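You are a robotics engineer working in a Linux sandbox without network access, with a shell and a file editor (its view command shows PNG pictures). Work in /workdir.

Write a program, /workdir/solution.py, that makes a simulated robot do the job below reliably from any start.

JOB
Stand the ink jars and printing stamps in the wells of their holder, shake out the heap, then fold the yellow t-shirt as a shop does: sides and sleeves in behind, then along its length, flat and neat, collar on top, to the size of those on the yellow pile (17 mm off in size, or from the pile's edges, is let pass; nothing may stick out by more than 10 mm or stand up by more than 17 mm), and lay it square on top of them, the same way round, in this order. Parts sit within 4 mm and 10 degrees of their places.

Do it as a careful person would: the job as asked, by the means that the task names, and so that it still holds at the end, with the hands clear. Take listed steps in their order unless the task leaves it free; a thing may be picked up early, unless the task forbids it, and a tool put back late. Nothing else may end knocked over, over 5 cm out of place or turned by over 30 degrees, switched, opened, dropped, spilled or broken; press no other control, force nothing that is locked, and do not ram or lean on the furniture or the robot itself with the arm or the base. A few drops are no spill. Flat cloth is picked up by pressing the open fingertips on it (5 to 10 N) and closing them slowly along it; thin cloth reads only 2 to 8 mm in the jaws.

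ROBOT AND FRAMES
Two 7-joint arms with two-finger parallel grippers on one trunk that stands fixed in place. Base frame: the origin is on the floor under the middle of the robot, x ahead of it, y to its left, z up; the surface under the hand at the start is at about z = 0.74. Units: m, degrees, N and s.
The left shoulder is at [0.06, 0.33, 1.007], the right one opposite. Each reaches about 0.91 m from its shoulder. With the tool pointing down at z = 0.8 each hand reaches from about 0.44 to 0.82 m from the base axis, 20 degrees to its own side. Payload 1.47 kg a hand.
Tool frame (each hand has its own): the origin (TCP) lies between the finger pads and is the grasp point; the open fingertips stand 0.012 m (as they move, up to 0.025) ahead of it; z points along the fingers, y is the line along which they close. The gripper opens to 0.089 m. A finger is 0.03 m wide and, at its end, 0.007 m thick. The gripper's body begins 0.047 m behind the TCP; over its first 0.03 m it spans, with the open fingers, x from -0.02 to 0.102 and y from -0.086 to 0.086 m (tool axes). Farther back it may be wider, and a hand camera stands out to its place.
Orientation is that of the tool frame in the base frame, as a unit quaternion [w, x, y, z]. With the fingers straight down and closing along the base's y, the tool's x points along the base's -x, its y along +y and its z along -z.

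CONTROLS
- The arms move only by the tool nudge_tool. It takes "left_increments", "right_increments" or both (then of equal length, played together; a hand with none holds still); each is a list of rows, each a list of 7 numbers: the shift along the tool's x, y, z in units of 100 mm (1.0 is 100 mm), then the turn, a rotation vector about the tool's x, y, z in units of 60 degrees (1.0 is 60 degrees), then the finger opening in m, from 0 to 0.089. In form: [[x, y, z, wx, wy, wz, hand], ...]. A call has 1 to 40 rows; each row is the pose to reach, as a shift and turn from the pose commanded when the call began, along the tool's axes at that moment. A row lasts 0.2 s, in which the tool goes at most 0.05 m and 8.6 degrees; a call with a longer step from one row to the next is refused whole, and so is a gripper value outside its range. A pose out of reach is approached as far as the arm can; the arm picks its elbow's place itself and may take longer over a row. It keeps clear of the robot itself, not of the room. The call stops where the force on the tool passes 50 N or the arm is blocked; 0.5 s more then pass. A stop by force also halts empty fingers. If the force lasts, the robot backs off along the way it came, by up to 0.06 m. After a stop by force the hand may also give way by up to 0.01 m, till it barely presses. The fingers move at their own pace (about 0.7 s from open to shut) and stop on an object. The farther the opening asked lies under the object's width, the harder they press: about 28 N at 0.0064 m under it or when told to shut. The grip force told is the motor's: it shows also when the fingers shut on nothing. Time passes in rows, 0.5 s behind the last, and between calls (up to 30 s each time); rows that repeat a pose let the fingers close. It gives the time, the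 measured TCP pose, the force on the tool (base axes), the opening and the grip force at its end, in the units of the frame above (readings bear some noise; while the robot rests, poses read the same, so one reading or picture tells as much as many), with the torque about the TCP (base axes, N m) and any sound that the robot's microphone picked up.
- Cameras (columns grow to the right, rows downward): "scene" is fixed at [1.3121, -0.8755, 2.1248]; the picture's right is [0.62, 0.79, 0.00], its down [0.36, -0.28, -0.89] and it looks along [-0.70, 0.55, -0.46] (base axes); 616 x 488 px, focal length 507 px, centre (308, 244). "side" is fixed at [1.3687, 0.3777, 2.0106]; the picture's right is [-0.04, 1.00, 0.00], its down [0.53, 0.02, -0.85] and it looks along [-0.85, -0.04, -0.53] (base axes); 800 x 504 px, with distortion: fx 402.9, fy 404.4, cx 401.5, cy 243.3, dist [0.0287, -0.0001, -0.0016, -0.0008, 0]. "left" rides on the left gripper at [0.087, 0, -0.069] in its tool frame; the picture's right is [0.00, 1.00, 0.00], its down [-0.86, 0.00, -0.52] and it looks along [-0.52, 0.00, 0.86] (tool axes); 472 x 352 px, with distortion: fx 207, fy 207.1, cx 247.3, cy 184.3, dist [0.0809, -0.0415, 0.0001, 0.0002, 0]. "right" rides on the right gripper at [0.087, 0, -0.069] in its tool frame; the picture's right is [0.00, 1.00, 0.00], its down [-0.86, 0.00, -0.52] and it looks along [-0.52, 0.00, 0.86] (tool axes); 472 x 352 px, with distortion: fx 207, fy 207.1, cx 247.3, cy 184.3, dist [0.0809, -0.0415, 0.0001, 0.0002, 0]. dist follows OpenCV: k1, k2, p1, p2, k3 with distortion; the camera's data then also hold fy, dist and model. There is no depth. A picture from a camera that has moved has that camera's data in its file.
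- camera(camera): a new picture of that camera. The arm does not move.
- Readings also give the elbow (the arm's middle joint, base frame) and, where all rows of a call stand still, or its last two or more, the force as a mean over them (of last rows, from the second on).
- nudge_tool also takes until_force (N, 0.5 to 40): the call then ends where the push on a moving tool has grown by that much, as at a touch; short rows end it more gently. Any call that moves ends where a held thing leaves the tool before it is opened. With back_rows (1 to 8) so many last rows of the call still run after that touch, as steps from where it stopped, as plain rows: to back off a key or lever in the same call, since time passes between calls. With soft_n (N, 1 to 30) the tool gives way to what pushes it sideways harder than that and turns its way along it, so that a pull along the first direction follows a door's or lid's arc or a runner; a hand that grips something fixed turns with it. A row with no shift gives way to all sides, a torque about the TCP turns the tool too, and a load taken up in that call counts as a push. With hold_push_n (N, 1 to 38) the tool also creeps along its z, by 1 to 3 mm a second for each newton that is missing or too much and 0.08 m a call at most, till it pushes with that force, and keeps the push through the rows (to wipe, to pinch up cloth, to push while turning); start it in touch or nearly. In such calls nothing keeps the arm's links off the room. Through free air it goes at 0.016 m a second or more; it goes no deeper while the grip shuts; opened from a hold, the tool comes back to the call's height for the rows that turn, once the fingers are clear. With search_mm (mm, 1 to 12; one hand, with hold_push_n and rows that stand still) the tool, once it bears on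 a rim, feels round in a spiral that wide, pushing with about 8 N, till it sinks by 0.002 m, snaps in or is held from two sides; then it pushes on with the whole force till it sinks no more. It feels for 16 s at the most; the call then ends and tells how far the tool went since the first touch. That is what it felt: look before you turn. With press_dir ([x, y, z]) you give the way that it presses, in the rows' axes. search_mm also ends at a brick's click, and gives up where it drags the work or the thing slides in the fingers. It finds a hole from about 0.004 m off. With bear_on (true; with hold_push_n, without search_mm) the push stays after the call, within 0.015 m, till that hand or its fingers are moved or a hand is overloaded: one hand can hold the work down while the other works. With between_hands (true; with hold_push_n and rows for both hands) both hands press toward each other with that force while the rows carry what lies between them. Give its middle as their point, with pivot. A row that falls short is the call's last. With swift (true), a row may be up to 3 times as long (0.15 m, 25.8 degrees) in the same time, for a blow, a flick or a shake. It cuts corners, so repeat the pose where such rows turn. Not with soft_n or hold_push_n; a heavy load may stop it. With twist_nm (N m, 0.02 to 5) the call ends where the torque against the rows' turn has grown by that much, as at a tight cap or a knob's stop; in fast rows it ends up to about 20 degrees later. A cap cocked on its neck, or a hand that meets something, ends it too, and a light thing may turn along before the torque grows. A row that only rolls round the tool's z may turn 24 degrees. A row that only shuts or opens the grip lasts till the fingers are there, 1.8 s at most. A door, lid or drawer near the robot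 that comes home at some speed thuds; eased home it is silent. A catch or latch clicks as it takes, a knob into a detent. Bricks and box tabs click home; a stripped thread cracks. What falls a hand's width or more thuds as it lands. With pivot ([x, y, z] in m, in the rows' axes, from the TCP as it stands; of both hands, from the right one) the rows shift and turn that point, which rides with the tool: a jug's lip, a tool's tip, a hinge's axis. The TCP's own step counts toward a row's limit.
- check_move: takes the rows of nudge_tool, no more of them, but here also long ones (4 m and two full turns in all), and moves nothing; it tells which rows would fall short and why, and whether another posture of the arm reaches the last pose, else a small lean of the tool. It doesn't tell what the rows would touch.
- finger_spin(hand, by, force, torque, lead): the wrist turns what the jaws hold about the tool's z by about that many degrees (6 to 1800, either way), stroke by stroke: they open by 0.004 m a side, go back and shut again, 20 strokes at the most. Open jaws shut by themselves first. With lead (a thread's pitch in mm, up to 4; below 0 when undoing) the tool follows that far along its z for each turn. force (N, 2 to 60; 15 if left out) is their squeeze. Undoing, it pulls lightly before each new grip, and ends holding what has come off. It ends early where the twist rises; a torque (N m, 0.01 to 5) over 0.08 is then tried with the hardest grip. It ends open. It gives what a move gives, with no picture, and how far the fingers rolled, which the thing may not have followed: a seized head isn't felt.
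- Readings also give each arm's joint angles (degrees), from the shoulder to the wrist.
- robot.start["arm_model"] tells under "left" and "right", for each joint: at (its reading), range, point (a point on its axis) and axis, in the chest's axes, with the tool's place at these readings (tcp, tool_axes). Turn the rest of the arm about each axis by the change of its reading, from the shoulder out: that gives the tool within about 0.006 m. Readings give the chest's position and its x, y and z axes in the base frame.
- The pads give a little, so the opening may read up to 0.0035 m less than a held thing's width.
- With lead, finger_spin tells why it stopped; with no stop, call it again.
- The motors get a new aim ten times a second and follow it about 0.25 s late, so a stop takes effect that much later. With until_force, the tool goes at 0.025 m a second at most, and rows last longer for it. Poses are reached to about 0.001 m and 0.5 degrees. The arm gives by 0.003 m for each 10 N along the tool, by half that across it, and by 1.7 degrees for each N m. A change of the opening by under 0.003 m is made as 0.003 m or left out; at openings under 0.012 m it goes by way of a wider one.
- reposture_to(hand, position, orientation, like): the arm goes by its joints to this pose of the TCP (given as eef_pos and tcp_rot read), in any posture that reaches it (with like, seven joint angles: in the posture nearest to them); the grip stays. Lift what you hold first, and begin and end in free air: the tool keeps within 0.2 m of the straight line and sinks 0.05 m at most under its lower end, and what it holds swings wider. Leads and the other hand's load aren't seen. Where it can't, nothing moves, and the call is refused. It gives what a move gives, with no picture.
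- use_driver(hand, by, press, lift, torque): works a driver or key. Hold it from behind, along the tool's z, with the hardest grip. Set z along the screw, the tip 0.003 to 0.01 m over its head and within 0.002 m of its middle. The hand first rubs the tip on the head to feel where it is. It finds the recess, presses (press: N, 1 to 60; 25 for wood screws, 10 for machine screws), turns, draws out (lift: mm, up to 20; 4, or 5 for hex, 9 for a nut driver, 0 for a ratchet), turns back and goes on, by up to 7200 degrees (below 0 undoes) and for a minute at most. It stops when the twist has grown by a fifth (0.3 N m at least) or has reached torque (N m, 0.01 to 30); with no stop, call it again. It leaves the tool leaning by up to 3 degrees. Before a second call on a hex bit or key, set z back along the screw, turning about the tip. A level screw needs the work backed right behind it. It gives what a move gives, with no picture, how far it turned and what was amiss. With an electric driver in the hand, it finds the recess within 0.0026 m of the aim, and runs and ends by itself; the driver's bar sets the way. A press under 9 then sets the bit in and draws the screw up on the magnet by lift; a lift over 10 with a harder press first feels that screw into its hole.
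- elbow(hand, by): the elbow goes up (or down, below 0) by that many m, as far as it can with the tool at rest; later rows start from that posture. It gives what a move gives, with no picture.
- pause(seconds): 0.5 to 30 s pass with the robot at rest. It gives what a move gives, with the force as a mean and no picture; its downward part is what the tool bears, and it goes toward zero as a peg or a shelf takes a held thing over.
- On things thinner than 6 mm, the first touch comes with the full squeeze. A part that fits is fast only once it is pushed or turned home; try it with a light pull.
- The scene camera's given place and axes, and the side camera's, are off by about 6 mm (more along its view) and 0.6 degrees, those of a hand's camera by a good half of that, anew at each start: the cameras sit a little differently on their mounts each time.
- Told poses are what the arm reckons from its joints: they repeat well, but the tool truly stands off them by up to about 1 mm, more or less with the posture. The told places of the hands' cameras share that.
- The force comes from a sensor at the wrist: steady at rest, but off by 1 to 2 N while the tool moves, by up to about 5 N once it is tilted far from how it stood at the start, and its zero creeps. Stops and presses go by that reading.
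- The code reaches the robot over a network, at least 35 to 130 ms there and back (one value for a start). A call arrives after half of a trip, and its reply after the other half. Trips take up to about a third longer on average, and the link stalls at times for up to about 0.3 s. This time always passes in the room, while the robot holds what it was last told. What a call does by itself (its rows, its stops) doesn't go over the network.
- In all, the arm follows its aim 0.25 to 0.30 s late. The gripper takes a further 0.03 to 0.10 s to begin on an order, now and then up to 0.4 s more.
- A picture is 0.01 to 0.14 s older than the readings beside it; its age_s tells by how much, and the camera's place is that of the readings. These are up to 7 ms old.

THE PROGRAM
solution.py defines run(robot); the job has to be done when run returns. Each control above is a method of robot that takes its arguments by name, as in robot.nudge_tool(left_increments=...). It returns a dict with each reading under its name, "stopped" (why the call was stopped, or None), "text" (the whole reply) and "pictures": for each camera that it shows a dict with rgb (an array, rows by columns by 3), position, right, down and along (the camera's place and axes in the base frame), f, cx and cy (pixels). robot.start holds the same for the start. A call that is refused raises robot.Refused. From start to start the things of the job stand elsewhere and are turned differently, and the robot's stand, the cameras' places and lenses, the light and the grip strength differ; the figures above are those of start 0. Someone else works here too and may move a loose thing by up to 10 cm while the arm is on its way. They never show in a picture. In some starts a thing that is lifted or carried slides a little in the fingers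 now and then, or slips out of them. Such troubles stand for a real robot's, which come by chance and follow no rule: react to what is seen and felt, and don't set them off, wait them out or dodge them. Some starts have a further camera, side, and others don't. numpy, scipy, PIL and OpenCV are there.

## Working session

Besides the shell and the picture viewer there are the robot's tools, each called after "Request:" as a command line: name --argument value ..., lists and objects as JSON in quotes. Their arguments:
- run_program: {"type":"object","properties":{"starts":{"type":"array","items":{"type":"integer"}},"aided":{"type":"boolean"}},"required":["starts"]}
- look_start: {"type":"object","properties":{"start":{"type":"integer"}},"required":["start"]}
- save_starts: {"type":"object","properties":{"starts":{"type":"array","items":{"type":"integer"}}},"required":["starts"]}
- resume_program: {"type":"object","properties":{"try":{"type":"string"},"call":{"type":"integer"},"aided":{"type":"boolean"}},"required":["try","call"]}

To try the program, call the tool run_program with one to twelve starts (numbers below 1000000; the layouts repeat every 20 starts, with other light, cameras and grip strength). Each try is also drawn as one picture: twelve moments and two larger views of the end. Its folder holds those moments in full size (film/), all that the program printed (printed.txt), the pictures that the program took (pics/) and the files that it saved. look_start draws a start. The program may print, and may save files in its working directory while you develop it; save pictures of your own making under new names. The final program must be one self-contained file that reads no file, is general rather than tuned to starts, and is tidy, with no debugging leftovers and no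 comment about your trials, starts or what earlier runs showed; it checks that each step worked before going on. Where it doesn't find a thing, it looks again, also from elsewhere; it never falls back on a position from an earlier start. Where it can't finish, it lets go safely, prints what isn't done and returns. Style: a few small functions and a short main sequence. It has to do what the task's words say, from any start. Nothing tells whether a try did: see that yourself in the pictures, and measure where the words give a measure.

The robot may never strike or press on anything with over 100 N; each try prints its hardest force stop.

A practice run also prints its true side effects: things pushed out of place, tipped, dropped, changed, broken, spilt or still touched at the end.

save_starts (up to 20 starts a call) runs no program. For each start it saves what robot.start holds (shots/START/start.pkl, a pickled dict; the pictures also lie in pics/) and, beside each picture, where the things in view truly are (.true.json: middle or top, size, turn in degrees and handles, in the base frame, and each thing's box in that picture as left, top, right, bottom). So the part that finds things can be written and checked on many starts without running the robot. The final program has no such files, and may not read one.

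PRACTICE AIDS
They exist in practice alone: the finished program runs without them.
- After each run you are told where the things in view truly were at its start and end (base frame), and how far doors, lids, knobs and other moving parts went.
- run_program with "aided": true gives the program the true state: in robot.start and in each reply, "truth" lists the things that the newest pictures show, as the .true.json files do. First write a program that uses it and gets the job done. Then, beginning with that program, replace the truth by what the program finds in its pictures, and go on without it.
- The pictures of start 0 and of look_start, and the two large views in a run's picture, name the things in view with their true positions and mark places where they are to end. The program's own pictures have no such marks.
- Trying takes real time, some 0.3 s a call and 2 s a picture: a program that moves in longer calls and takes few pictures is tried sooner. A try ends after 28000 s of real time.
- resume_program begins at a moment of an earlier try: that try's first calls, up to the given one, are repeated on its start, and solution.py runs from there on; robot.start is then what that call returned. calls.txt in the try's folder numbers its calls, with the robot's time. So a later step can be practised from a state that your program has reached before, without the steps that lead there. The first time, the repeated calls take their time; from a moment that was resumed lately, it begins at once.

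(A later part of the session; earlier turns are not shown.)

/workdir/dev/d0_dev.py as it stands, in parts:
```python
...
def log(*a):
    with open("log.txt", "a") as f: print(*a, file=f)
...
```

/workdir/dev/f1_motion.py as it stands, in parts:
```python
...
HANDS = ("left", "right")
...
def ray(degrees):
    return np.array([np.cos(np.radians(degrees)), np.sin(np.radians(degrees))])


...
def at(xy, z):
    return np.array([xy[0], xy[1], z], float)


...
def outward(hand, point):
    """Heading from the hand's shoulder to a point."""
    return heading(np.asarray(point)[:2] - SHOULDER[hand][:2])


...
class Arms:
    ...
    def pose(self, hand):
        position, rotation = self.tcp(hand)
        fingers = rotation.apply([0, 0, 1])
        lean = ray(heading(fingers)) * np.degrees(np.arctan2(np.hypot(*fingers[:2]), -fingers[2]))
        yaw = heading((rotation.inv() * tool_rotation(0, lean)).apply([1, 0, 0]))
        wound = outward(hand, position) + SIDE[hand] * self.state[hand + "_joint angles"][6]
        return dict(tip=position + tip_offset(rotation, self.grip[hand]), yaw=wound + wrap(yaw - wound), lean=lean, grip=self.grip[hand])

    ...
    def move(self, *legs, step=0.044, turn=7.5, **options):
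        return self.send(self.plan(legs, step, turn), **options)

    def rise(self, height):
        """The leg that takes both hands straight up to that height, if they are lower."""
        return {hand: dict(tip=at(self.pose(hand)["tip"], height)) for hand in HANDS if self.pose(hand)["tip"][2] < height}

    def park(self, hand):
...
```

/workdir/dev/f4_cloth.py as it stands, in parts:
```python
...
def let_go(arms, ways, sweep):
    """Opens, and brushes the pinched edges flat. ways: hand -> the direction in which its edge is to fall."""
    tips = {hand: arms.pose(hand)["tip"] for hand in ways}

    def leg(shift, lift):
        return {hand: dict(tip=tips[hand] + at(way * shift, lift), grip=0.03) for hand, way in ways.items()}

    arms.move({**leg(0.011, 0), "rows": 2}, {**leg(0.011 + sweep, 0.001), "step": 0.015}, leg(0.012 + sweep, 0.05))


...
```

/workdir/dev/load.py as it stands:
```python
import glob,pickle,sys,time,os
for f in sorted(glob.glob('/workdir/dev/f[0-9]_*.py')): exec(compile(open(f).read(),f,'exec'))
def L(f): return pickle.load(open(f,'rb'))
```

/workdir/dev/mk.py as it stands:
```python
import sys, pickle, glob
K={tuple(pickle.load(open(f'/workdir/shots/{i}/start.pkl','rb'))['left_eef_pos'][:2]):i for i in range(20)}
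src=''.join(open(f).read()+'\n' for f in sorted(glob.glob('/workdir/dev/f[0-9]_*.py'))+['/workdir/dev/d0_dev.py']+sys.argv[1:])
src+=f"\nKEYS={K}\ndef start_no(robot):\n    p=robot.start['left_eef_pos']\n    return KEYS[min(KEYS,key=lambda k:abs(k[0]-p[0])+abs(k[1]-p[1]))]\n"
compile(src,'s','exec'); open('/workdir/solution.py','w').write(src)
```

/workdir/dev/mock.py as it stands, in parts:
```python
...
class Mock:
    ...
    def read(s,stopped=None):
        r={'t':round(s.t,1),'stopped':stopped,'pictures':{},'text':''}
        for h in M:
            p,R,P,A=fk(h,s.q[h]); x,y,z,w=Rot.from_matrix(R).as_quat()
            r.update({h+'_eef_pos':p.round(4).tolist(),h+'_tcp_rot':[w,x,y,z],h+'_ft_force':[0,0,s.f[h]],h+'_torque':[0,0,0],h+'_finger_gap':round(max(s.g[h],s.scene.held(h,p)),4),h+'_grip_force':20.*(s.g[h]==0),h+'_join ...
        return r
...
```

```bash
cd /workdir/dev; python - <<'E'
s=open('f1_motion.py').read()
s=s.replace('''        """The leg that takes both hands straight up to that height, if they are lower."""
        return {hand: dict(tip=at(self.pose(hand)["tip"], height)) for hand in HANDS if self.pose(hand)["tip"][2] < height}
''','''        """The leg that takes the hands up to that height, if they are lower. The left one leans away from under the right arm."""
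        tips = {hand: self.pose(hand)["tip"] for hand in HANDS}
        leg = {hand: dict(tip=at(tip, height)) for hand, tip in tips.items() if tip[2] < height}
        if "left" in leg and tips["left"][1] < -0.1:
            leg["left"]["lean"] = 28 * ray(outward("left", tips["left"]))
        return leg
''')
open('f1_motion.py','w').write(s)
s=open('f4_cloth.py').read()
s=s.replace('''    arms.move({**leg(0.011, 0), "rows": 2}, {**leg(0.011 + sweep, 0.001), "step": 0.015}, leg(0.012 + sweep, 0.05))''','''    arms.move({**leg(0.011, 0), "rows": 2}, {**leg(0.011 + sweep, 0.001), "step": 0.015}, leg(0.012 + sweep, 0.03))
    arms.move(arms.rise(0.88))''')
open('f4_cloth.py','w').write(s)
E
sed -i 's/os.system(.grep -A12/os.system(r\x27grep -A12/' m5.py; python mk.py e9.py; time python m5.py 0 1 2 3 4 5 6 7 8 9 10 2>&1 | cut -c1-150 | grep -v -e time
```

```text
case 0
  MOCK 57 clearance 0.014 {'left': [0.38, -0.21, 0.8], 'right': [0.64, -0.09, 0.8]}
  push F(0.6422,-0.6986,-15.9) F(0.6640,-0.3372,9.1)
  push F(0.6631,-0.3372,9.0) F(0.4260,-0.3747,9.0)
  push F(0.4252,-0.3747,8.8) F(0.6631,-0.3372,9.0)
  push F(0.6619,-0.3373,9.0) F(0.6422,-0.6986,-15.9)
case 1
  MOCK 57 clearance 0.014 {'left': [0.38, -0.21, 0.8], 'right': [0.64, -0.09, 0.8]}
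  push F(0.5919,-0.7589,-1.1) F(0.5019,-0.3942,28.9)
  push F(0.5013,-0.3945,29.1) F(0.5919,-0.7589,-1.1)
case 2
  MOCK 57 clearance 0.014 {'left': [0.38, -0.21, 0.8], 'right': [0.64, -0.09, 0.8]}
  push F(0.4887,-0.6617,-21.8) F(0.4739,-0.3957,28.2)
  push F(0.4733,-0.3961,28.1) F(0.4887,-0.6617,-21.8)
case 3
  MOCK 57 clearance 0.014 {'left': [0.38, -0.21, 0.8], 'right': [0.64, -0.09, 0.8]}
  push F(0.6559,-0.6408,-12.1) F(0.6538,-0.3382,12.9)
  push F(0.6528,-0.3383,12.8) F(0.4188,-0.3915,12.8)
  push F(0.4181,-0.3916,12.8) F(0.6528,-0.3383,12.8)
  push F(0.6521,-0.3382,12.8) F(0.6559,-0.6408,-12.1)
case 4
  MOCK 57 clearance 0.014 {'left': [0.38, -0.21, 0.8], 'right': [0.64, -0.09, 0.8]}
  push F(0.5287,-0.6391,28.1) F(0.4211,-0.3865,18.1)
  push F(0.4206,-0.3865,18.1) F(0.5287,-0.6391,28.1)
case 5
  MOCK 57 clearance 0.014 {'left': [0.38, -0.21, 0.8], 'right': [0.64, -0.09, 0.8]}
  push F(0.5936,-0.6137,-31.0) F(0.6476,-0.3347,9.0)
  push F(0.6468,-0.3348,9.0) F(0.4098,-0.3722,9.0)
  push F(0.4090,-0.3722,9.0) F(0.6468,-0.3348,9.0)
  push F(0.6457,-0.3348,9.1) F(0.5936,-0.6137,-31.0)
case 6
  MOCK 57 clearance 0.014 {'left': [0.38, -0.21, 0.8], 'right': [0.64, -0.09, 0.8]}
  push F(0.4480,-0.6750,-18.4) F(0.4280,-0.3930,26.6)
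  push F(0.4276,-0.3932,26.6) F(0.4480,-0.6750,-18.4)
case 7
  MOCK 57 clearance 0.014 {'left': [0.38, -0.21, 0.8], 'right': [0.64, -0.09, 0.8]}
  push F(0.6566,-0.6901,17.9) F(0.5262,-0.3820,27.9)
  push F(0.5256,-0.3823,28.1) F(0.6566,-0.6901,17.9)
case 8
  MOCK 57 clearance 0.014 {'left': [0.38, -0.21, 0.8], 'right': [0.64, -0.09, 0.8]}
  push F(0.5556,-0.6613,32.2) F(0.4166,-0.3903,22.2)
  push F(0.4158,-0.3904,22.4) F(0.5556,-0.6613,32.2)
case 9
  MOCK 57 clearance 0.014 {'left': [0.38, -0.21, 0.8], 'right': [0.64, -0.09, 0.8]}
  push F(0.6788,-0.7299,-10.0) F(0.6618,-0.3383,15.0)
  push F(0.6617,-0.3384,15.1) F(0.4299,-0.4008,15.1)
  push F(0.4297,-0.4008,15.3) F(0.6617,-0.3384,15.1)
  push F(0.6615,-0.3383,15.3) F(0.6788,-0.7299,-10.0)
case 10
  MOCK 57 clearance 0.014 {'left': [0.38, -0.21, 0.8], 'right': [0.64, -0.09, 0.8]}
  push F(0.4495,-0.5999,14.3) F(0.4024,-0.3748,9.3)
  push F(0.4021,-0.3748,9.5) F(0.4495,-0.5999,14.3)
real	0m34.387s
user	0m33.812s
sys	0m1.035s
```

Request:
run_program --starts '[2,4,7,8,9,10,12,15,0,1,16,17]' --aided true

```text
start 2: the program ran to its end; ended at 374 s after 194 calls; force stops 0; side effects: none; picture: runs/013_start2/film.png
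truly, at the start (base frame, m): fabric ink jar middle [0.315, 0.128, 0.775], turned -90.0 degrees; fabric ink jar middle [0.383, 0.14, 0.775], turned -90.0 degrees; fabric ink jar middle [0.451, 0.128, 0.775], turned -90.0 degrees; printing stamp middle [0.516, 0.133, 0.767], turned -90.0 degrees; printing stamp middle [0.572, 0.133, 0.767], turned -90.0 degrees; yellow t-shirt middle [0.317, -0.151, 0.772], its own corners (two of the hem, then the upper outer ends) [[0.396, -0.147, 0.741], [0.324, -0.156, 0.741], [0.268, -0.053, 0.741], [0.372, -0.228, 0.741]], the middle of its top edge [0.233, -0.129, 0.745], 21% lying open; ink holder middle [0.44, 0.246, 0.757], turned -90.0 degrees; ink board middle [0.44, 0.188, 0.748], turned -90.0 degrees
truly, at the end (base frame, m): fabric ink jar middle [0.324, 0.244, 0.781], turned -90.0 degrees; fabric ink jar middle [0.384, 0.245, 0.781], turned -90.0 degrees; fabric ink jar middle [0.447, 0.245, 0.781], turned -90.0 degrees; printing stamp middle [0.506, 0.245, 0.773], turned -90.0 degrees; printing stamp middle [0.561, 0.246, 0.773], turned -91.0 degrees; yellow t-shirt middle [0.571, -0.711, 0.796], its own corners (two of the hem, then the upper outer ends) [[0.673, -0.711, 0.805], [0.667, -0.737, 0.803], [0.6, -0.678, 0.81], [0.588, -0.665, 0.8]], the middle of its top edge [0.66, -0.723, 0.806], 25% lying open; folded yellow t-shirt middle [0.577, -0.702, 0.771], turned -101.0 degrees; ink holder middle [0.44, 0.246, 0.757], turned -90.0 degrees; ink board middle [0.44, 0.188, 0.748], turned -90.0 degrees

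start 4: the program ran to its end; ended at 254 s after 139 calls; force stops 0; side effects: printed tee is still touched; picture: runs/013_start4/film.png
truly, at the start (base frame, m): fabric ink jar middle [0.315, 0.128, 0.775], turned -90.0 degrees; fabric ink jar middle [0.383, 0.14, 0.775], turned -90.0 degrees; fabric ink jar middle [0.451, 0.128, 0.775], turned -90.0 degrees; printing stamp middle [0.516, 0.133, 0.767], turned -90.0 degrees; printing stamp middle [0.572, 0.133, 0.767], turned -90.0 degrees; yellow t-shirt middle [0.317, -0.151, 0.772], its own corners (two of the hem, then the upper outer ends) [[0.396, -0.147, 0.741], [0.324, -0.156, 0.741], [0.268, -0.053, 0.741], [0.372, -0.228, 0.741]], the middle of its top edge [0.233, -0.129, 0.745], 21% lying open; ink holder middle [0.44, 0.246, 0.757], turned -90.0 degrees; ink board middle [0.44, 0.188, 0.748], turned -90.0 degrees
truly, at the end (base frame, m): fabric ink jar middle [0.327, 0.245, 0.781], turned -90.0 degrees; fabric ink jar middle [0.387, 0.245, 0.781], turned -90.0 degrees; fabric ink jar middle [0.451, 0.245, 0.781], turned -90.0 degrees; printing stamp middle [0.51, 0.245, 0.773], turned -90.0 degrees; printing stamp middle [0.563, 0.245, 0.773], turned -90.0 degrees; yellow t-shirt middle [0.455, -0.11, 0.757], its own corners (two of the hem, then the upper outer ends) [[0.676, -0.002, 0.762], [0.668, -0.114, 0.748], [0.312, -0.115, 0.752], [0.366, -0.047, 0.829]], the middle of its top edge [0.264, -0.144, 0.742], 56% lying open; ink board middle [0.442, 0.188, 0.748], turned -90.0 degrees; type leaflet middle [0.909, 0.108, 0.873], turned -90.0 degrees; ink holder middle [0.442, 0.245, 0.757], turned -90.0 degrees
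EXC Trouble('an arm fell short of its goal')

start 7: the program ran to its end; ended at 312 s after 167 calls; force stops 0; side effects: printed tee is still touched; picture: runs/013_start7/film.png
truly, at the start (base frame, m): fabric ink jar middle [0.315, 0.128, 0.775], turned -90.0 degrees; fabric ink jar middle [0.383, 0.14, 0.775], turned -90.0 degrees; fabric ink jar middle [0.451, 0.128, 0.775], turned -90.0 degrees; printing stamp middle [0.516, 0.133, 0.767], turned -90.0 degrees; printing stamp middle [0.572, 0.133, 0.767], turned -90.0 degrees; yellow t-shirt middle [0.317, -0.151, 0.772], its own corners (two of the hem, then the upper outer ends) [[0.396, -0.147, 0.741], [0.324, -0.156, 0.741], [0.268, -0.053, 0.741], [0.372, -0.228, 0.741]], the middle of its top edge [0.233, -0.129, 0.745], 21% lying open; ink holder middle [0.44, 0.246, 0.757], turned -90.0 degrees; ink board middle [0.44, 0.188, 0.748], turned -90.0 degrees
truly, at the end (base frame, m): fabric ink jar middle [0.324, 0.243, 0.781], turned -91.0 degrees; fabric ink jar middle [0.385, 0.243, 0.781], turned -90.0 degrees; fabric ink jar middle [0.445, 0.243, 0.781], turned -90.0 degrees; printing stamp middle [0.506, 0.246, 0.778], turned -90.0 degrees; printing stamp middle [0.561, 0.244, 0.773], turned -90.0 degrees; yellow t-shirt middle [0.455, -0.108, 0.759], its own corners (two of the hem, then the upper outer ends) [[0.671, 0.012, 0.774], [0.67, -0.116, 0.748], [0.32, -0.112, 0.752], [0.368, -0.017, 0.83]], the middle of its top edge [0.263, -0.145, 0.742], 57% lying open; ink board middle [0.441, 0.187, 0.748], turned -90.0 degrees; type leaflet middle [0.909, 0.108, 0.873], turned -90.0 degrees; ink holder middle [0.439, 0.245, 0.757], turned -90.0 degrees
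EXC Trouble('an arm fell short of its goal')

start 8: the program ran to its end; ended at 424 s after 234 calls; force stops 0; side effects: printed tee is still touched; picture: runs/013_start8/film.png
truly, at the start (base frame, m): fabric ink jar middle [0.315, 0.128, 0.775], turned -90.0 degrees; fabric ink jar middle [0.383, 0.14, 0.775], turned -90.0 degrees; fabric ink jar middle [0.451, 0.128, 0.775], turned -90.0 degrees; printing stamp middle [0.516, 0.133, 0.767], turned -90.0 degrees; printing stamp middle [0.572, 0.133, 0.767], turned -90.0 degrees; yellow t-shirt middle [0.317, -0.151, 0.772], its own corners (two of the hem, then the upper outer ends) [[0.396, -0.147, 0.741], [0.324, -0.156, 0.741], [0.268, -0.053, 0.741], [0.372, -0.228, 0.741]], the middle of its top edge [0.233, -0.129, 0.745], 21% lying open; ink holder middle [0.44, 0.246, 0.757], turned -90.0 degrees; ink board middle [0.44, 0.188, 0.748], turned -90.0 degrees
truly, at the end (base frame, m): fabric ink jar middle [0.315, 0.242, 0.781], turned -90.0 degrees; fabric ink jar middle [0.376, 0.241, 0.781], turned -91.0 degrees; fabric ink jar middle [0.436, 0.24, 0.781], turned -90.0 degrees; printing stamp middle [0.497, 0.24, 0.773], turned -91.0 degrees; printing stamp middle [0.551, 0.239, 0.773], turned -91.0 degrees; yellow t-shirt middle [0.459, -0.111, 0.758], its own corners (two of the hem, then the upper outer ends) [[0.678, 0.001, 0.769], [0.677, -0.125, 0.761], [0.322, -0.111, 0.752], [0.369, -0.048, 0.839]], the middle of its top edge [0.268, -0.14, 0.742], 55% lying open; ink board middle [0.438, 0.187, 0.748], turned -90.0 degrees; type leaflet middle [0.909, 0.108, 0.873], turned -90.0 degrees; ink holder middle [0.431, 0.242, 0.757], turned -91.0 degrees
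EXC Trouble('an arm fell short of its goal')

start 9: the program ran to its end; ended at 314 s after 159 calls; force stops 0; side effects: printed tee is still touched; picture: runs/013_start9/film.png
truly, at the start (base frame, m): fabric ink jar middle [0.315, 0.128, 0.775], turned -90.0 degrees; fabric ink jar middle [0.383, 0.14, 0.775], turned -90.0 degrees; fabric ink jar middle [0.451, 0.128, 0.775], turned -90.0 degrees; printing stamp middle [0.516, 0.133, 0.767], turned -90.0 degrees; printing stamp middle [0.572, 0.133, 0.767], turned -90.0 degrees; yellow t-shirt middle [0.317, -0.151, 0.772], its own corners (two of the hem, then the upper outer ends) [[0.396, -0.147, 0.741], [0.324, -0.156, 0.741], [0.268, -0.053, 0.741], [0.372, -0.228, 0.741]], the middle of its top edge [0.233, -0.129, 0.745], 21% lying open; ink holder middle [0.44, 0.246, 0.757], turned -90.0 degrees; ink board middle [0.44, 0.188, 0.748], turned -90.0 degrees
truly, at the end (base frame, m): fabric ink jar middle [0.325, 0.247, 0.781], turned -90.0 degrees; fabric ink jar middle [0.386, 0.246, 0.781], turned -90.0 degrees; fabric ink jar middle [0.448, 0.247, 0.781], turned -89.0 degrees; printing stamp middle [0.507, 0.247, 0.773], turned -91.0 degrees; printing stamp middle [0.561, 0.246, 0.773], turned -90.0 degrees; yellow t-shirt middle [0.463, -0.108, 0.758], its own corners (two of the hem, then the upper outer ends) [[0.674, 0.007, 0.776], [0.671, -0.127, 0.744], [0.342, -0.113, 0.754], [0.365, -0.027, 0.823]], the middle of its top edge [0.277, -0.157, 0.742], 58% lying open; ink board middle [0.441, 0.188, 0.748], turned -90.0 degrees; type leaflet middle [0.909, 0.108, 0.873], turned -90.0 degrees; ink holder middle [0.441, 0.247, 0.757], turned -90.0 degrees
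EXC Trouble('an arm fell short of its goal')

start 10: the program ran to its end; ended at 354 s after 186 calls; force stops 0; side effects: none; picture: runs/013_start10/film.png
truly, at the start (base frame, m): fabric ink jar middle [0.315, 0.128, 0.775], turned -90.0 degrees; fabric ink jar middle [0.383, 0.14, 0.775], turned -90.0 degrees; fabric ink jar middle [0.451, 0.128, 0.775], turned -90.0 degrees; printing stamp middle [0.516, 0.133, 0.767], turned -90.0 degrees; printing stamp middle [0.572, 0.133, 0.767], turned -90.0 degrees; yellow t-shirt middle [0.317, -0.151, 0.772], its own corners (two of the hem, then the upper outer ends) [[0.396, -0.147, 0.741], [0.324, -0.156, 0.741], [0.268, -0.053, 0.741], [0.372, -0.228, 0.741]], the middle of its top edge [0.233, -0.129, 0.745], 21% lying open; ink holder middle [0.44, 0.246, 0.757], turned -90.0 degrees; ink board middle [0.44, 0.188, 0.748], turned -90.0 degrees
truly, at the end (base frame, m): fabric ink jar middle [0.326, 0.245, 0.781], turned -90.0 degrees; fabric ink jar middle [0.388, 0.245, 0.781], turned -90.0 degrees; fabric ink jar middle [0.448, 0.244, 0.781], turned -90.0 degrees; printing stamp middle [0.508, 0.245, 0.773], turned -91.0 degrees; printing stamp middle [0.562, 0.245, 0.773], turned -91.0 degrees; yellow t-shirt middle [0.641, -0.697, 0.785], its own corners (two of the hem, then the upper outer ends) [[0.771, -0.633, 0.763], [0.722, -0.755, 0.8], [0.663, -0.774, 0.791], [0.668, -0.523, 0.75]], the middle of its top edge [0.738, -0.733, 0.798], 36% lying open; folded yellow t-shirt middle [0.649, -0.705, 0.771], turned -102.0 degrees; folded yellow t-shirt middle [0.651, -0.709, 0.75], turned -103.0 degrees; ink holder middle [0.442, 0.246, 0.757], turned -90.0 degrees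; ink board middle [0.441, 0.188, 0.748], turned -90.0 degrees

start 12: the program ran to its end; ended at 418 s after 233 calls; force stops 1, the hardest at 57 N; side effects: none; picture: runs/013_start12/film.png
truly, at the start (base frame, m): fabric ink jar middle [0.315, 0.128, 0.775], turned -90.0 degrees; fabric ink jar middle [0.383, 0.14, 0.775], turned -90.0 degrees; fabric ink jar middle [0.451, 0.128, 0.775], turned -90.0 degrees; printing stamp middle [0.516, 0.133, 0.767], turned -90.0 degrees; printing stamp middle [0.572, 0.133, 0.767], turned -90.0 degrees; yellow t-shirt middle [0.317, -0.151, 0.772], its own corners (two of the hem, then the upper outer ends) [[0.396, -0.147, 0.741], [0.324, -0.156, 0.741], [0.268, -0.053, 0.741], [0.372, -0.228, 0.741]], the middle of its top edge [0.233, -0.129, 0.745], 21% lying open; ink holder middle [0.44, 0.246, 0.757], turned -90.0 degrees; ink board middle [0.44, 0.188, 0.748], turned -90.0 degrees
truly, at the end (base frame, m): fabric ink jar middle [0.326, 0.243, 0.781], turned -91.0 degrees; fabric ink jar middle [0.387, 0.241, 0.781], turned -88.0 degrees; fabric ink jar middle [0.449, 0.241, 0.781], turned -89.0 degrees; printing stamp middle [0.508, 0.243, 0.778], turned -91.0 degrees; printing stamp middle [0.559, 0.242, 0.779], turned -91.0 degrees; yellow t-shirt middle [0.452, -0.144, 0.748], its own corners (two of the hem, then the upper outer ends) [[0.665, -0.07, 0.764], [0.669, -0.133, 0.756], [0.33, -0.119, 0.748], [0.357, -0.117, 0.762]], the middle of its top edge [0.26, -0.175, 0.742], 51% lying open; folded yellow t-shirt middle [0.565, -0.737, 0.771], turned -82.0 degrees; folded yellow t-shirt middle [0.569, -0.735, 0.75], turned -87.0 degrees; ink holder middle [0.442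, 0.242, 0.757], turned -91.0 degrees; ink board middle [0.44, 0.188, 0.748], turned -90.0 degrees
EXC Trouble('stopped in row 5 (right hand): the force on the tool passed its limit at 57 N (the readings are from after the stop); the commanded pose is n

start 15: the program ran to its end; ended at 401 s after 213 calls; force stops 0; side effects: none; picture: runs/013_start15/film.png
truly, at the start (base frame, m): fabric ink jar middle [0.315, 0.128, 0.775], turned -90.0 degrees; fabric ink jar middle [0.383, 0.14, 0.775], turned -90.0 degrees; fabric ink jar middle [0.451, 0.128, 0.775], turned -90.0 degrees; printing stamp middle [0.516, 0.133, 0.767], turned -90.0 degrees; printing stamp middle [0.572, 0.133, 0.767], turned -90.0 degrees; yellow t-shirt middle [0.317, -0.151, 0.772], its own corners (two of the hem, then the upper outer ends) [[0.396, -0.147, 0.741], [0.324, -0.156, 0.741], [0.268, -0.053, 0.741], [0.372, -0.228, 0.741]], the middle of its top edge [0.233, -0.129, 0.745], 21% lying open; ink holder middle [0.44, 0.246, 0.757], turned -90.0 degrees; ink board middle [0.44, 0.188, 0.748], turned -90.0 degrees
truly, at the end (base frame, m): fabric ink jar middle [0.324, 0.246, 0.781], turned -90.0 degrees; fabric ink jar middle [0.386, 0.246, 0.781], turned -90.0 degrees; fabric ink jar middle [0.447, 0.245, 0.781], turned -90.0 degrees; printing stamp middle [0.506, 0.246, 0.773], turned -90.0 degrees; printing stamp middle [0.557, 0.247, 0.779], turned -92.0 degrees; yellow t-shirt middle [0.645, -0.641, 0.794], its own corners (two of the hem, then the upper outer ends) [[0.746, -0.652, 0.792], [0.738, -0.665, 0.791], [0.683, -0.614, 0.804], [0.64, -0.554, 0.783]], the middle of its top edge [0.745, -0.664, 0.793], 25% lying open; folded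 yellow t-shirt middle [0.655, -0.638, 0.771], turned -102.0 degrees; folded yellow t-shirt middle [0.658, -0.647, 0.75], turned -102.0 degrees; ink holder middle [0.44, 0.246, 0.757], turned -90.0 degrees; ink board middle [0.44, 0.188, 0.748], turned -90.0 degrees

start 0: the program ran to its end; ended at 214 s after 113 calls; force stops 0; side effects: none; picture: runs/013_start0/film.png
truly, at the start (base frame, m): fabric ink jar middle [0.315, 0.128, 0.775], turned -90.0 degrees; fabric ink jar middle [0.383, 0.14, 0.775], turned -90.0 degrees; fabric ink jar middle [0.451, 0.128, 0.775], turned -90.0 degrees; printing stamp middle [0.516, 0.133, 0.767], turned -90.0 degrees; printing stamp middle [0.572, 0.133, 0.767], turned -90.0 degrees; yellow t-shirt middle [0.323, -0.133, 0.772], its own corners (two of the hem, then the upper outer ends) [[0.244, -0.138, 0.741], [0.316, -0.129, 0.741], [0.372, -0.231, 0.741], [0.268, -0.056, 0.741]], the middle of its top edge [0.407, -0.155, 0.745], 21% lying open; ink holder middle [0.44, 0.246, 0.757], turned -90.0 degrees; ink board middle [0.44, 0.188, 0.748], turned -90.0 degrees
truly, at the end (base frame, m): fabric ink jar middle [0.324, 0.244, 0.781], turned -90.0 degrees; fabric ink jar middle [0.387, 0.244, 0.781], turned -90.0 degrees; fabric ink jar middle [0.45, 0.245, 0.781], turned -89.0 degrees; printing stamp middle [0.509, 0.245, 0.773], turned -90.0 degrees; printing stamp middle [0.562, 0.245, 0.773], turned -91.0 degrees; yellow t-shirt middle [0.48, -0.223, 0.745], its own corners (two of the hem, then the upper outer ends) [[0.26, -0.268, 0.755], [0.498, -0.468, 0.757], [0.735, -0.258, 0.751], [0.368, -0.014, 0.752]], the middle of its top edge [0.579, -0.075, 0.745], 87% lying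 open; folded yellow t-shirt middle [0.56, -0.659, 0.771], turned -56.0 degrees; folded yellow t-shirt middle [0.556, -0.661, 0.75], turned -58.0 degrees
EXC Trouble('an arm fell short of its goal')

start 1: the program ran to its end; ended at 209 s after 110 calls; force stops 0; side effects: none; picture: runs/013_start1/film.png
truly, at the start (base frame, m): fabric ink jar middle [0.315, 0.128, 0.775], turned -90.0 degrees; fabric ink jar middle [0.383, 0.14, 0.775], turned -90.0 degrees; fabric ink jar middle [0.451, 0.128, 0.775], turned -90.0 degrees; printing stamp middle [0.516, 0.133, 0.767], turned -90.0 degrees; printing stamp middle [0.572, 0.133, 0.767], turned -90.0 degrees; yellow t-shirt middle [0.323, -0.133, 0.772], its own corners (two of the hem, then the upper outer ends) [[0.244, -0.138, 0.741], [0.316, -0.129, 0.741], [0.372, -0.231, 0.741], [0.268, -0.056, 0.741]], the middle of its top edge [0.407, -0.155, 0.745], 21% lying open; ink holder middle [0.44, 0.246, 0.757], turned -90.0 degrees; ink board middle [0.44, 0.188, 0.748], turned -90.0 degrees
truly, at the end (base frame, m): fabric ink jar middle [0.326, 0.246, 0.781], turned -90.0 degrees; fabric ink jar middle [0.386, 0.245, 0.781], turned -90.0 degrees; fabric ink jar middle [0.45, 0.245, 0.781], turned -90.0 degrees; printing stamp middle [0.509, 0.245, 0.773], turned -90.0 degrees; printing stamp middle [0.562, 0.245, 0.773], turned -91.0 degrees; yellow t-shirt middle [0.488, -0.214, 0.747], its own corners (two of the hem, then the upper outer ends) [[0.278, -0.299, 0.749], [0.487, -0.48, 0.757], [0.668, -0.195, 0.778], [0.385, 0.0, 0.756]], the middle of its top edge [0.596, -0.088, 0.742], 82% lying open; folded yellow t-shirt middle [0.603, -0.646, 0.771], turned -63.0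 degrees; folded yellow t-shirt middle [0.599, -0.647, 0.75], turned -65.0 degrees
EXC Trouble('an arm fell short of its goal')

start 16: the program ran to its end; ended at 321 s after 179 calls; force stops 0; side effects: none; picture: runs/013_start16/film.png
truly, at the start (base frame, m): fabric ink jar middle [0.315, 0.128, 0.775], turned -90.0 degrees; fabric ink jar middle [0.383, 0.14, 0.775], turned -90.0 degrees; fabric ink jar middle [0.451, 0.128, 0.775], turned -90.0 degrees; printing stamp middle [0.516, 0.133, 0.767], turned -90.0 degrees; printing stamp middle [0.572, 0.133, 0.767], turned -90.0 degrees; yellow t-shirt middle [0.323, -0.133, 0.772], its own corners (two of the hem, then the upper outer ends) [[0.244, -0.138, 0.741], [0.316, -0.129, 0.741], [0.372, -0.231, 0.741], [0.268, -0.056, 0.741]], the middle of its top edge [0.407, -0.155, 0.745], 21% lying open; ink holder middle [0.44, 0.246, 0.757], turned -90.0 degrees; ink board middle [0.44, 0.188, 0.748], turned -90.0 degrees
truly, at the end (base frame, m): fabric ink jar middle [0.328, 0.241, 0.781], turned -93.0 degrees; fabric ink jar middle [0.39, 0.241, 0.781], turned -90.0 degrees; fabric ink jar middle [0.454, 0.241, 0.781], turned -89.0 degrees; printing stamp middle [0.512, 0.242, 0.773], turned -89.0 degrees; printing stamp middle [0.567, 0.241, 0.773], turned -91.0 degrees; yellow t-shirt middle [0.481, -0.208, 0.747], its own corners (two of the hem, then the upper outer ends) [[0.246, -0.313, 0.761], [0.485, -0.476, 0.748], [0.653, -0.184, 0.77], [0.358, -0.011, 0.749]], the middle of its top edge [0.591, -0.059, 0.742], 87% lying open; folded yellow t-shirt middle [0.69, -0.718, 0.771], turned -106.0 degrees; folded yellow t-shirt middle [0.688, -0.715, 0.75], turned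 -108.0 degrees
EXC Trouble('an arm fell short of its goal')

start 17: the program ran to its end; ended at 303 s after 164 calls; force stops 0; side effects: none; picture: runs/013_start17/film.png
truly, at the start (base frame, m): fabric ink jar middle [0.315, 0.128, 0.775], turned -90.0 degrees; fabric ink jar middle [0.383, 0.14, 0.775], turned -90.0 degrees; fabric ink jar middle [0.451, 0.128, 0.775], turned -90.0 degrees; printing stamp middle [0.516, 0.133, 0.767], turned -90.0 degrees; printing stamp middle [0.572, 0.133, 0.767], turned -90.0 degrees; yellow t-shirt middle [0.323, -0.133, 0.772], its own corners (two of the hem, then the upper outer ends) [[0.244, -0.137, 0.741], [0.316, -0.128, 0.741], [0.372, -0.231, 0.741], [0.268, -0.056, 0.741]], the middle of its top edge [0.407, -0.155, 0.745], 21% lying open; ink holder middle [0.44, 0.246, 0.757], turned -90.0 degrees; ink board middle [0.44, 0.188, 0.748], turned -90.0 degrees
truly, at the end (base frame, m): fabric ink jar middle [0.328, 0.244, 0.781], turned -90.0 degrees; fabric ink jar middle [0.39, 0.244, 0.781], turned -90.0 degrees; fabric ink jar middle [0.452, 0.243, 0.781], turned -90.0 degrees; printing stamp middle [0.511, 0.244, 0.773], turned -89.0 degrees; printing stamp middle [0.563, 0.245, 0.779], turned -93.0 degrees; yellow t-shirt middle [0.418, -0.08, 0.748], its own corners (two of the hem, then the upper outer ends) [[0.605, 0.07, 0.749], [0.651, -0.132, 0.745], [0.318, -0.106, 0.771], [0.318, 0.025, 0.744]], the middle of its top edge [0.251, -0.143, 0.742], 73% lying open; ink board middle [0.442, 0.188, 0.748], turned -90.0 degrees; ink holder middle [0.444, 0.245, 0.757], turned -90.0 degrees; type leaflet middle [0.909, 0.108, 0.873], turned -90.0 degrees
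EXC Trouble('the left arm found no way: it found no way there; nothing moved')
```

```bash
cd /workdir; cat > dev/brief.sh <<'E'
for d in "$@"; do echo "== $d $(grep -v '^  \[' $d/log.txt | grep -v -E '^(SNAP [0-9]+ (raw|start|pile0)|  |Traceback|solution|calibrate|Trouble)' | sed -E 's/SNAP [0-9]+ //; s/ call / c/; s/ real / r/; s/lower_into True/in/; s/ t [0-9.]+//; s/F\(/(/; s/(0\.[0-9]{3})[0-9]/\1/g' | cut -c1-110 | tr '\n' '|')"; done
E
bash dev/brief.sh runs/013_start{2,10,12,15,4,0,17,16}; for s in 4 0 17; do grep '^  \[' runs/013_start$s/log.txt | tail -2 | sed -E 's/ T\[[^]]*\]//g' | cut -c1-330; done
```

```text
== runs/013_start2 shift {'left': [4.5, -2.3, 6.9], 'right': [-2.1, 1.1, -1.2]}|in|in|TROUBLE seat 41 the stamp is not in the fingers|in|in|in|heap c83 0.851 r192|heap c86 0.851 r198|draw_taut 0.421|A c102 0.767 r455|find_hem (0.533,-0.207,182.7)|is_face_up True|B c117 0.776 r623|find_hem (0.694,-0.199,176.0)|is_face_up True|draw_taut 0.345|F c133 0.768 r770|align (0.668,-0.091,188.1)|S c147 0.776 r883|align (0.672,-0.112,189.5)|see_pile (0.578,-0.705,-8.8)|way_in (0.32,40,0.0)|push c160 0.776 r915|see_pile (0.515,-0.397,34.4)|take_shoulders (0.048,0.370)|P1 c177 0.825 r1085|pat [-0.1 -0.5  3.5]|pat [ 0.3 -0.1  3. ]|P2 c187 0.824 r1128|push c194 0.824 r1185|see_pile (0.573,-0.702,-12.9)|
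== runs/013_start10 shift {'left': [-1.4, 3.1, -2.2], 'right': [-3.0, -3.3, 8.0]}|in|in|in|in|in|heap c76 0.851 r167|heap c79 0.851 r172|draw_taut 0.422|A c95 0.776 r359|find_hem (0.572,-0.175,184.6)|is_face_up True|B c110 0.771 r495|find_hem (0.697,-0.197,174.4)|is_face_up True|draw_taut 0.360|F c126 0.768 r664|align (0.671,-0.088,190.0)|S c140 0.784 r762|align (0.669,-0.105,191.0)|see_pile (0.643,-0.699,-12.5)|way_in (0.335,45,0.0)|push c153 0.784 r792|see_pile (0.578,-0.379,38.3)|take_shoulders (0.042,0.376)|P1 c169 0.822 r955|pat [0.1 1.  1.5]|pat [0.2 0.7 0.5]|P2 c179 0.821 r1007|push c186 0.82 r1088|see_pile (0.651,-0.674,-11.5)|
== runs/013_start12 shift {'left': [-3.7, -0.5, -4.4], 'right': [0.7, -1.2, -0.5]}|TROUBLE seat 16 the jar is no longer in its place|in|lower_into False|in|in|in|in|heap c160 0.851 r387|heap c163 0.851 r390|draw_taut 0.422|A c180 0.77 r652|find_hem (0.574,-0.177,184.6)|is_face_up True|B c195 0.772 r830|find_hem (0.699,-0.197,174.9)|is_face_up True|draw_taut 0.354|F c211 0.763 r990|align (0.666,-0.088,189.6)|S c224 0.775 r1083|align (0.670,-0.104,190.9)|see_pile (0.568,-0.748,4.1)|way_in (0.365,25,0.0)|TROUBLE push_pile 233 stopped in row 5 (right hand): the force on the tool passed its limit at 57 N (the readi|<run_path>.Trouble: stopped in row 5 (right hand): the force on the tool passed its limit at 57 N (the reading||
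== runs/013_start15 shift {'left': [-2.1, 0.5, 4.5], 'right': [-4.4, 3.0, -0.6]}|in|in|TROUBLE seat 45 the stamp is no longer in its place|in|in|in|heap c90 0.851 r199|heap c93 0.851 r204|draw_taut 0.420|A c109 0.777 r444|find_hem (0.575,-0.172,184.8)|is_face_up True|B c124 0.769 r591|find_hem (0.697,-0.201,173.5)|is_face_up True|draw_taut 0.348|F c140 0.768 r736|align (0.668,-0.092,188.7)|S c153 0.78 r835|align (0.667,-0.094,194.0)|see_pile (0.654,-0.640,-8.8)|way_in (0.305,25,0.2)|push c166 0.78 r867|see_pile (0.629,-0.339,20.0)|push c173 0.78 r886|see_pile (0.438,-0.413,21.3)|take_shoulders (0.042,0.378)|P1 c189 0.831 r1039|pat [-0.1  0.1  3. ]|pat [-0.4  0.7  3.5]|P2 c199 0.825 r1082|push c206 0.823 r1146|see_pile (0.626,-0.344,22.4)|push c213 0.819 r1198|see_pile (0.650,-0.646,-10.2)|
== runs/013_start4 shift {'left': [2.2, 4.9, -6.2], 'right': [-4.1, 2.6, 10.2]}|in|in|TROUBLE seat 38 the stamp is no longer in its place|in|in|in|heap c81 0.851 r166|heap c84 0.851 r171|draw_taut 0.421|A c100 0.765 r377|find_hem (0.531,-0.211,183.0)|is_face_up True|B c115 0.779 r520|find_hem (0.696,-0.200,174.7)|is_face_up True|draw_taut 0.339|F c131 0.766 r734|align (0.672,-0.089,187.6)|TROUBLE fold_second_side 139 an arm fell short of its goal|<run_path>.Trouble: an arm fell short of its goal||
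== runs/013_start0 shift {'left': [-2.6, 1.6, -0.8], 'right': [-4.1, -0.4, 7.1]}|in|in|TROUBLE seat 38 the stamp is no longer in its place|in|in|in|heap c83 0.851 r174|heap c86 0.851 r178|draw_taut 0.422|A c102 0.779 r410|find_hem (0.559,-0.208,179.6)|is_face_up False|TROUBLE lay_by_hem 112 an arm fell short of its goal|<run_path>.Trouble: an arm fell short of its goal||During handling of the above exception, another exception occurred:||<run_path>.Trouble: an arm fell short of its goal||
== runs/013_start17 shift {'left': [-2.1, 0.0, 2.5], 'right': [-11.6, 4.0, 12.0]}|in|TROUBLE seat 27 the stamp is no longer in its place|in|in|in|in|heap c108 0.851 r240|heap c111 0.851 r245|draw_taut 0.420|A c127 0.77 r498|find_hem (0.521,-0.165,183.3)|is_face_up False|B c141 0.781 r631|find_hem (0.359,-0.390,53.4)|is_face_up True|draw_taut 0.356|F c162 0.776 r824|align (0.647,-0.090,188.1)|TROUBLE fold_second_side 163 the left arm found no way: it found no way there; nothing moved|Refused: it found no way there; nothing moved||During handling of the above exception, another exception occurred:||<run_path>.Trouble: the left arm found no way: it found no way there; nothing moved||
== runs/013_start16 shift {'left': [4.1, 1.7, -1.0], 'right': [-7.2, -0.2, 15.2]}|in|in|TROUBLE seat 48 the stamp is no longer in its place|in|in|TROUBLE seat 76 the jar is no longer in its place|lower_into False|in|heap c147 0.851 r349|heap c150 0.851 r353|draw_taut 0.422|A c167 0.775 r606|find_hem (0.565,-0.211,178.3)|is_face_up False|TROUBLE lay_by_hem 178 an arm fell short of its goal|<run_path>.Trouble: an arm fell short of its goal||During handling of the above exception, another exception occurred:||<run_path>.Trouble: an arm fell short of its goal||
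  [138 11s t=251.8 ] L[0.3743,0.055,0.7679] g0.0053 F[0.2,2.0,6.6] q[38,12,3,140,-2,27,50] R[0.6363,0.0264,0.7667] g0.0046 F[-0.2,1.1,4.3] q[32,55,0,68,0,57,24]
  [139 19s t=254.2 ] L[0.3872,-0.0448,0.8562] g0.0053 F[0.3,-0.2,-0.1] q[42,13,7,120,-2,47,58] R[0.6406,-0.0115,0.7938] g0.0027 F[-0.1,0.0,-0.5] q[29,49,0,74,0,57,21]
  [112 2s t=212.0 ] L[0.2407,-0.3114,0.8763] g0.0301 F[0.3,-0.2,0.0] q[44,37,37,94,-34,39,60] R[0.4611,-0.4726,0.8801] g0.0301 F[-0.5,0.1,-0.3] q[-58,-2,38,134,2,47,14]
  [113 2s t=213.7 ] L[0.2414,-0.3109,0.8775] g0.0399 F[0.0,-0.2,0.2] q[43,37,37,95,-33,39,60] R[0.4612,-0.4723,0.8913] g0.0399 F[-0.4,0.4,0.1] q[-58,-3,38,133,3,49,13]
  [161 3s t=300.2 ] R[0.408,-0.1024,1.1854] g0.0889 F[-0.8,0.3,0.2] q[9,-29,23,114,-2,71,32]
  [163 2s t=302.6 ] R[0.6032,0.0717,0.8913] g0.0889 F[-0.2,0.0,0.3] q[37,47,-2,61,1,72,28]
```

```bash
cd /workdir; H=0.16 python dev/sheet.py v/b.png 300 1500 $(for s in 2 10 15; do ls runs/013_start$s/shot*_{S,P1,P2}.pkl | sort; echo /; done)
```

```text
(no output)
```

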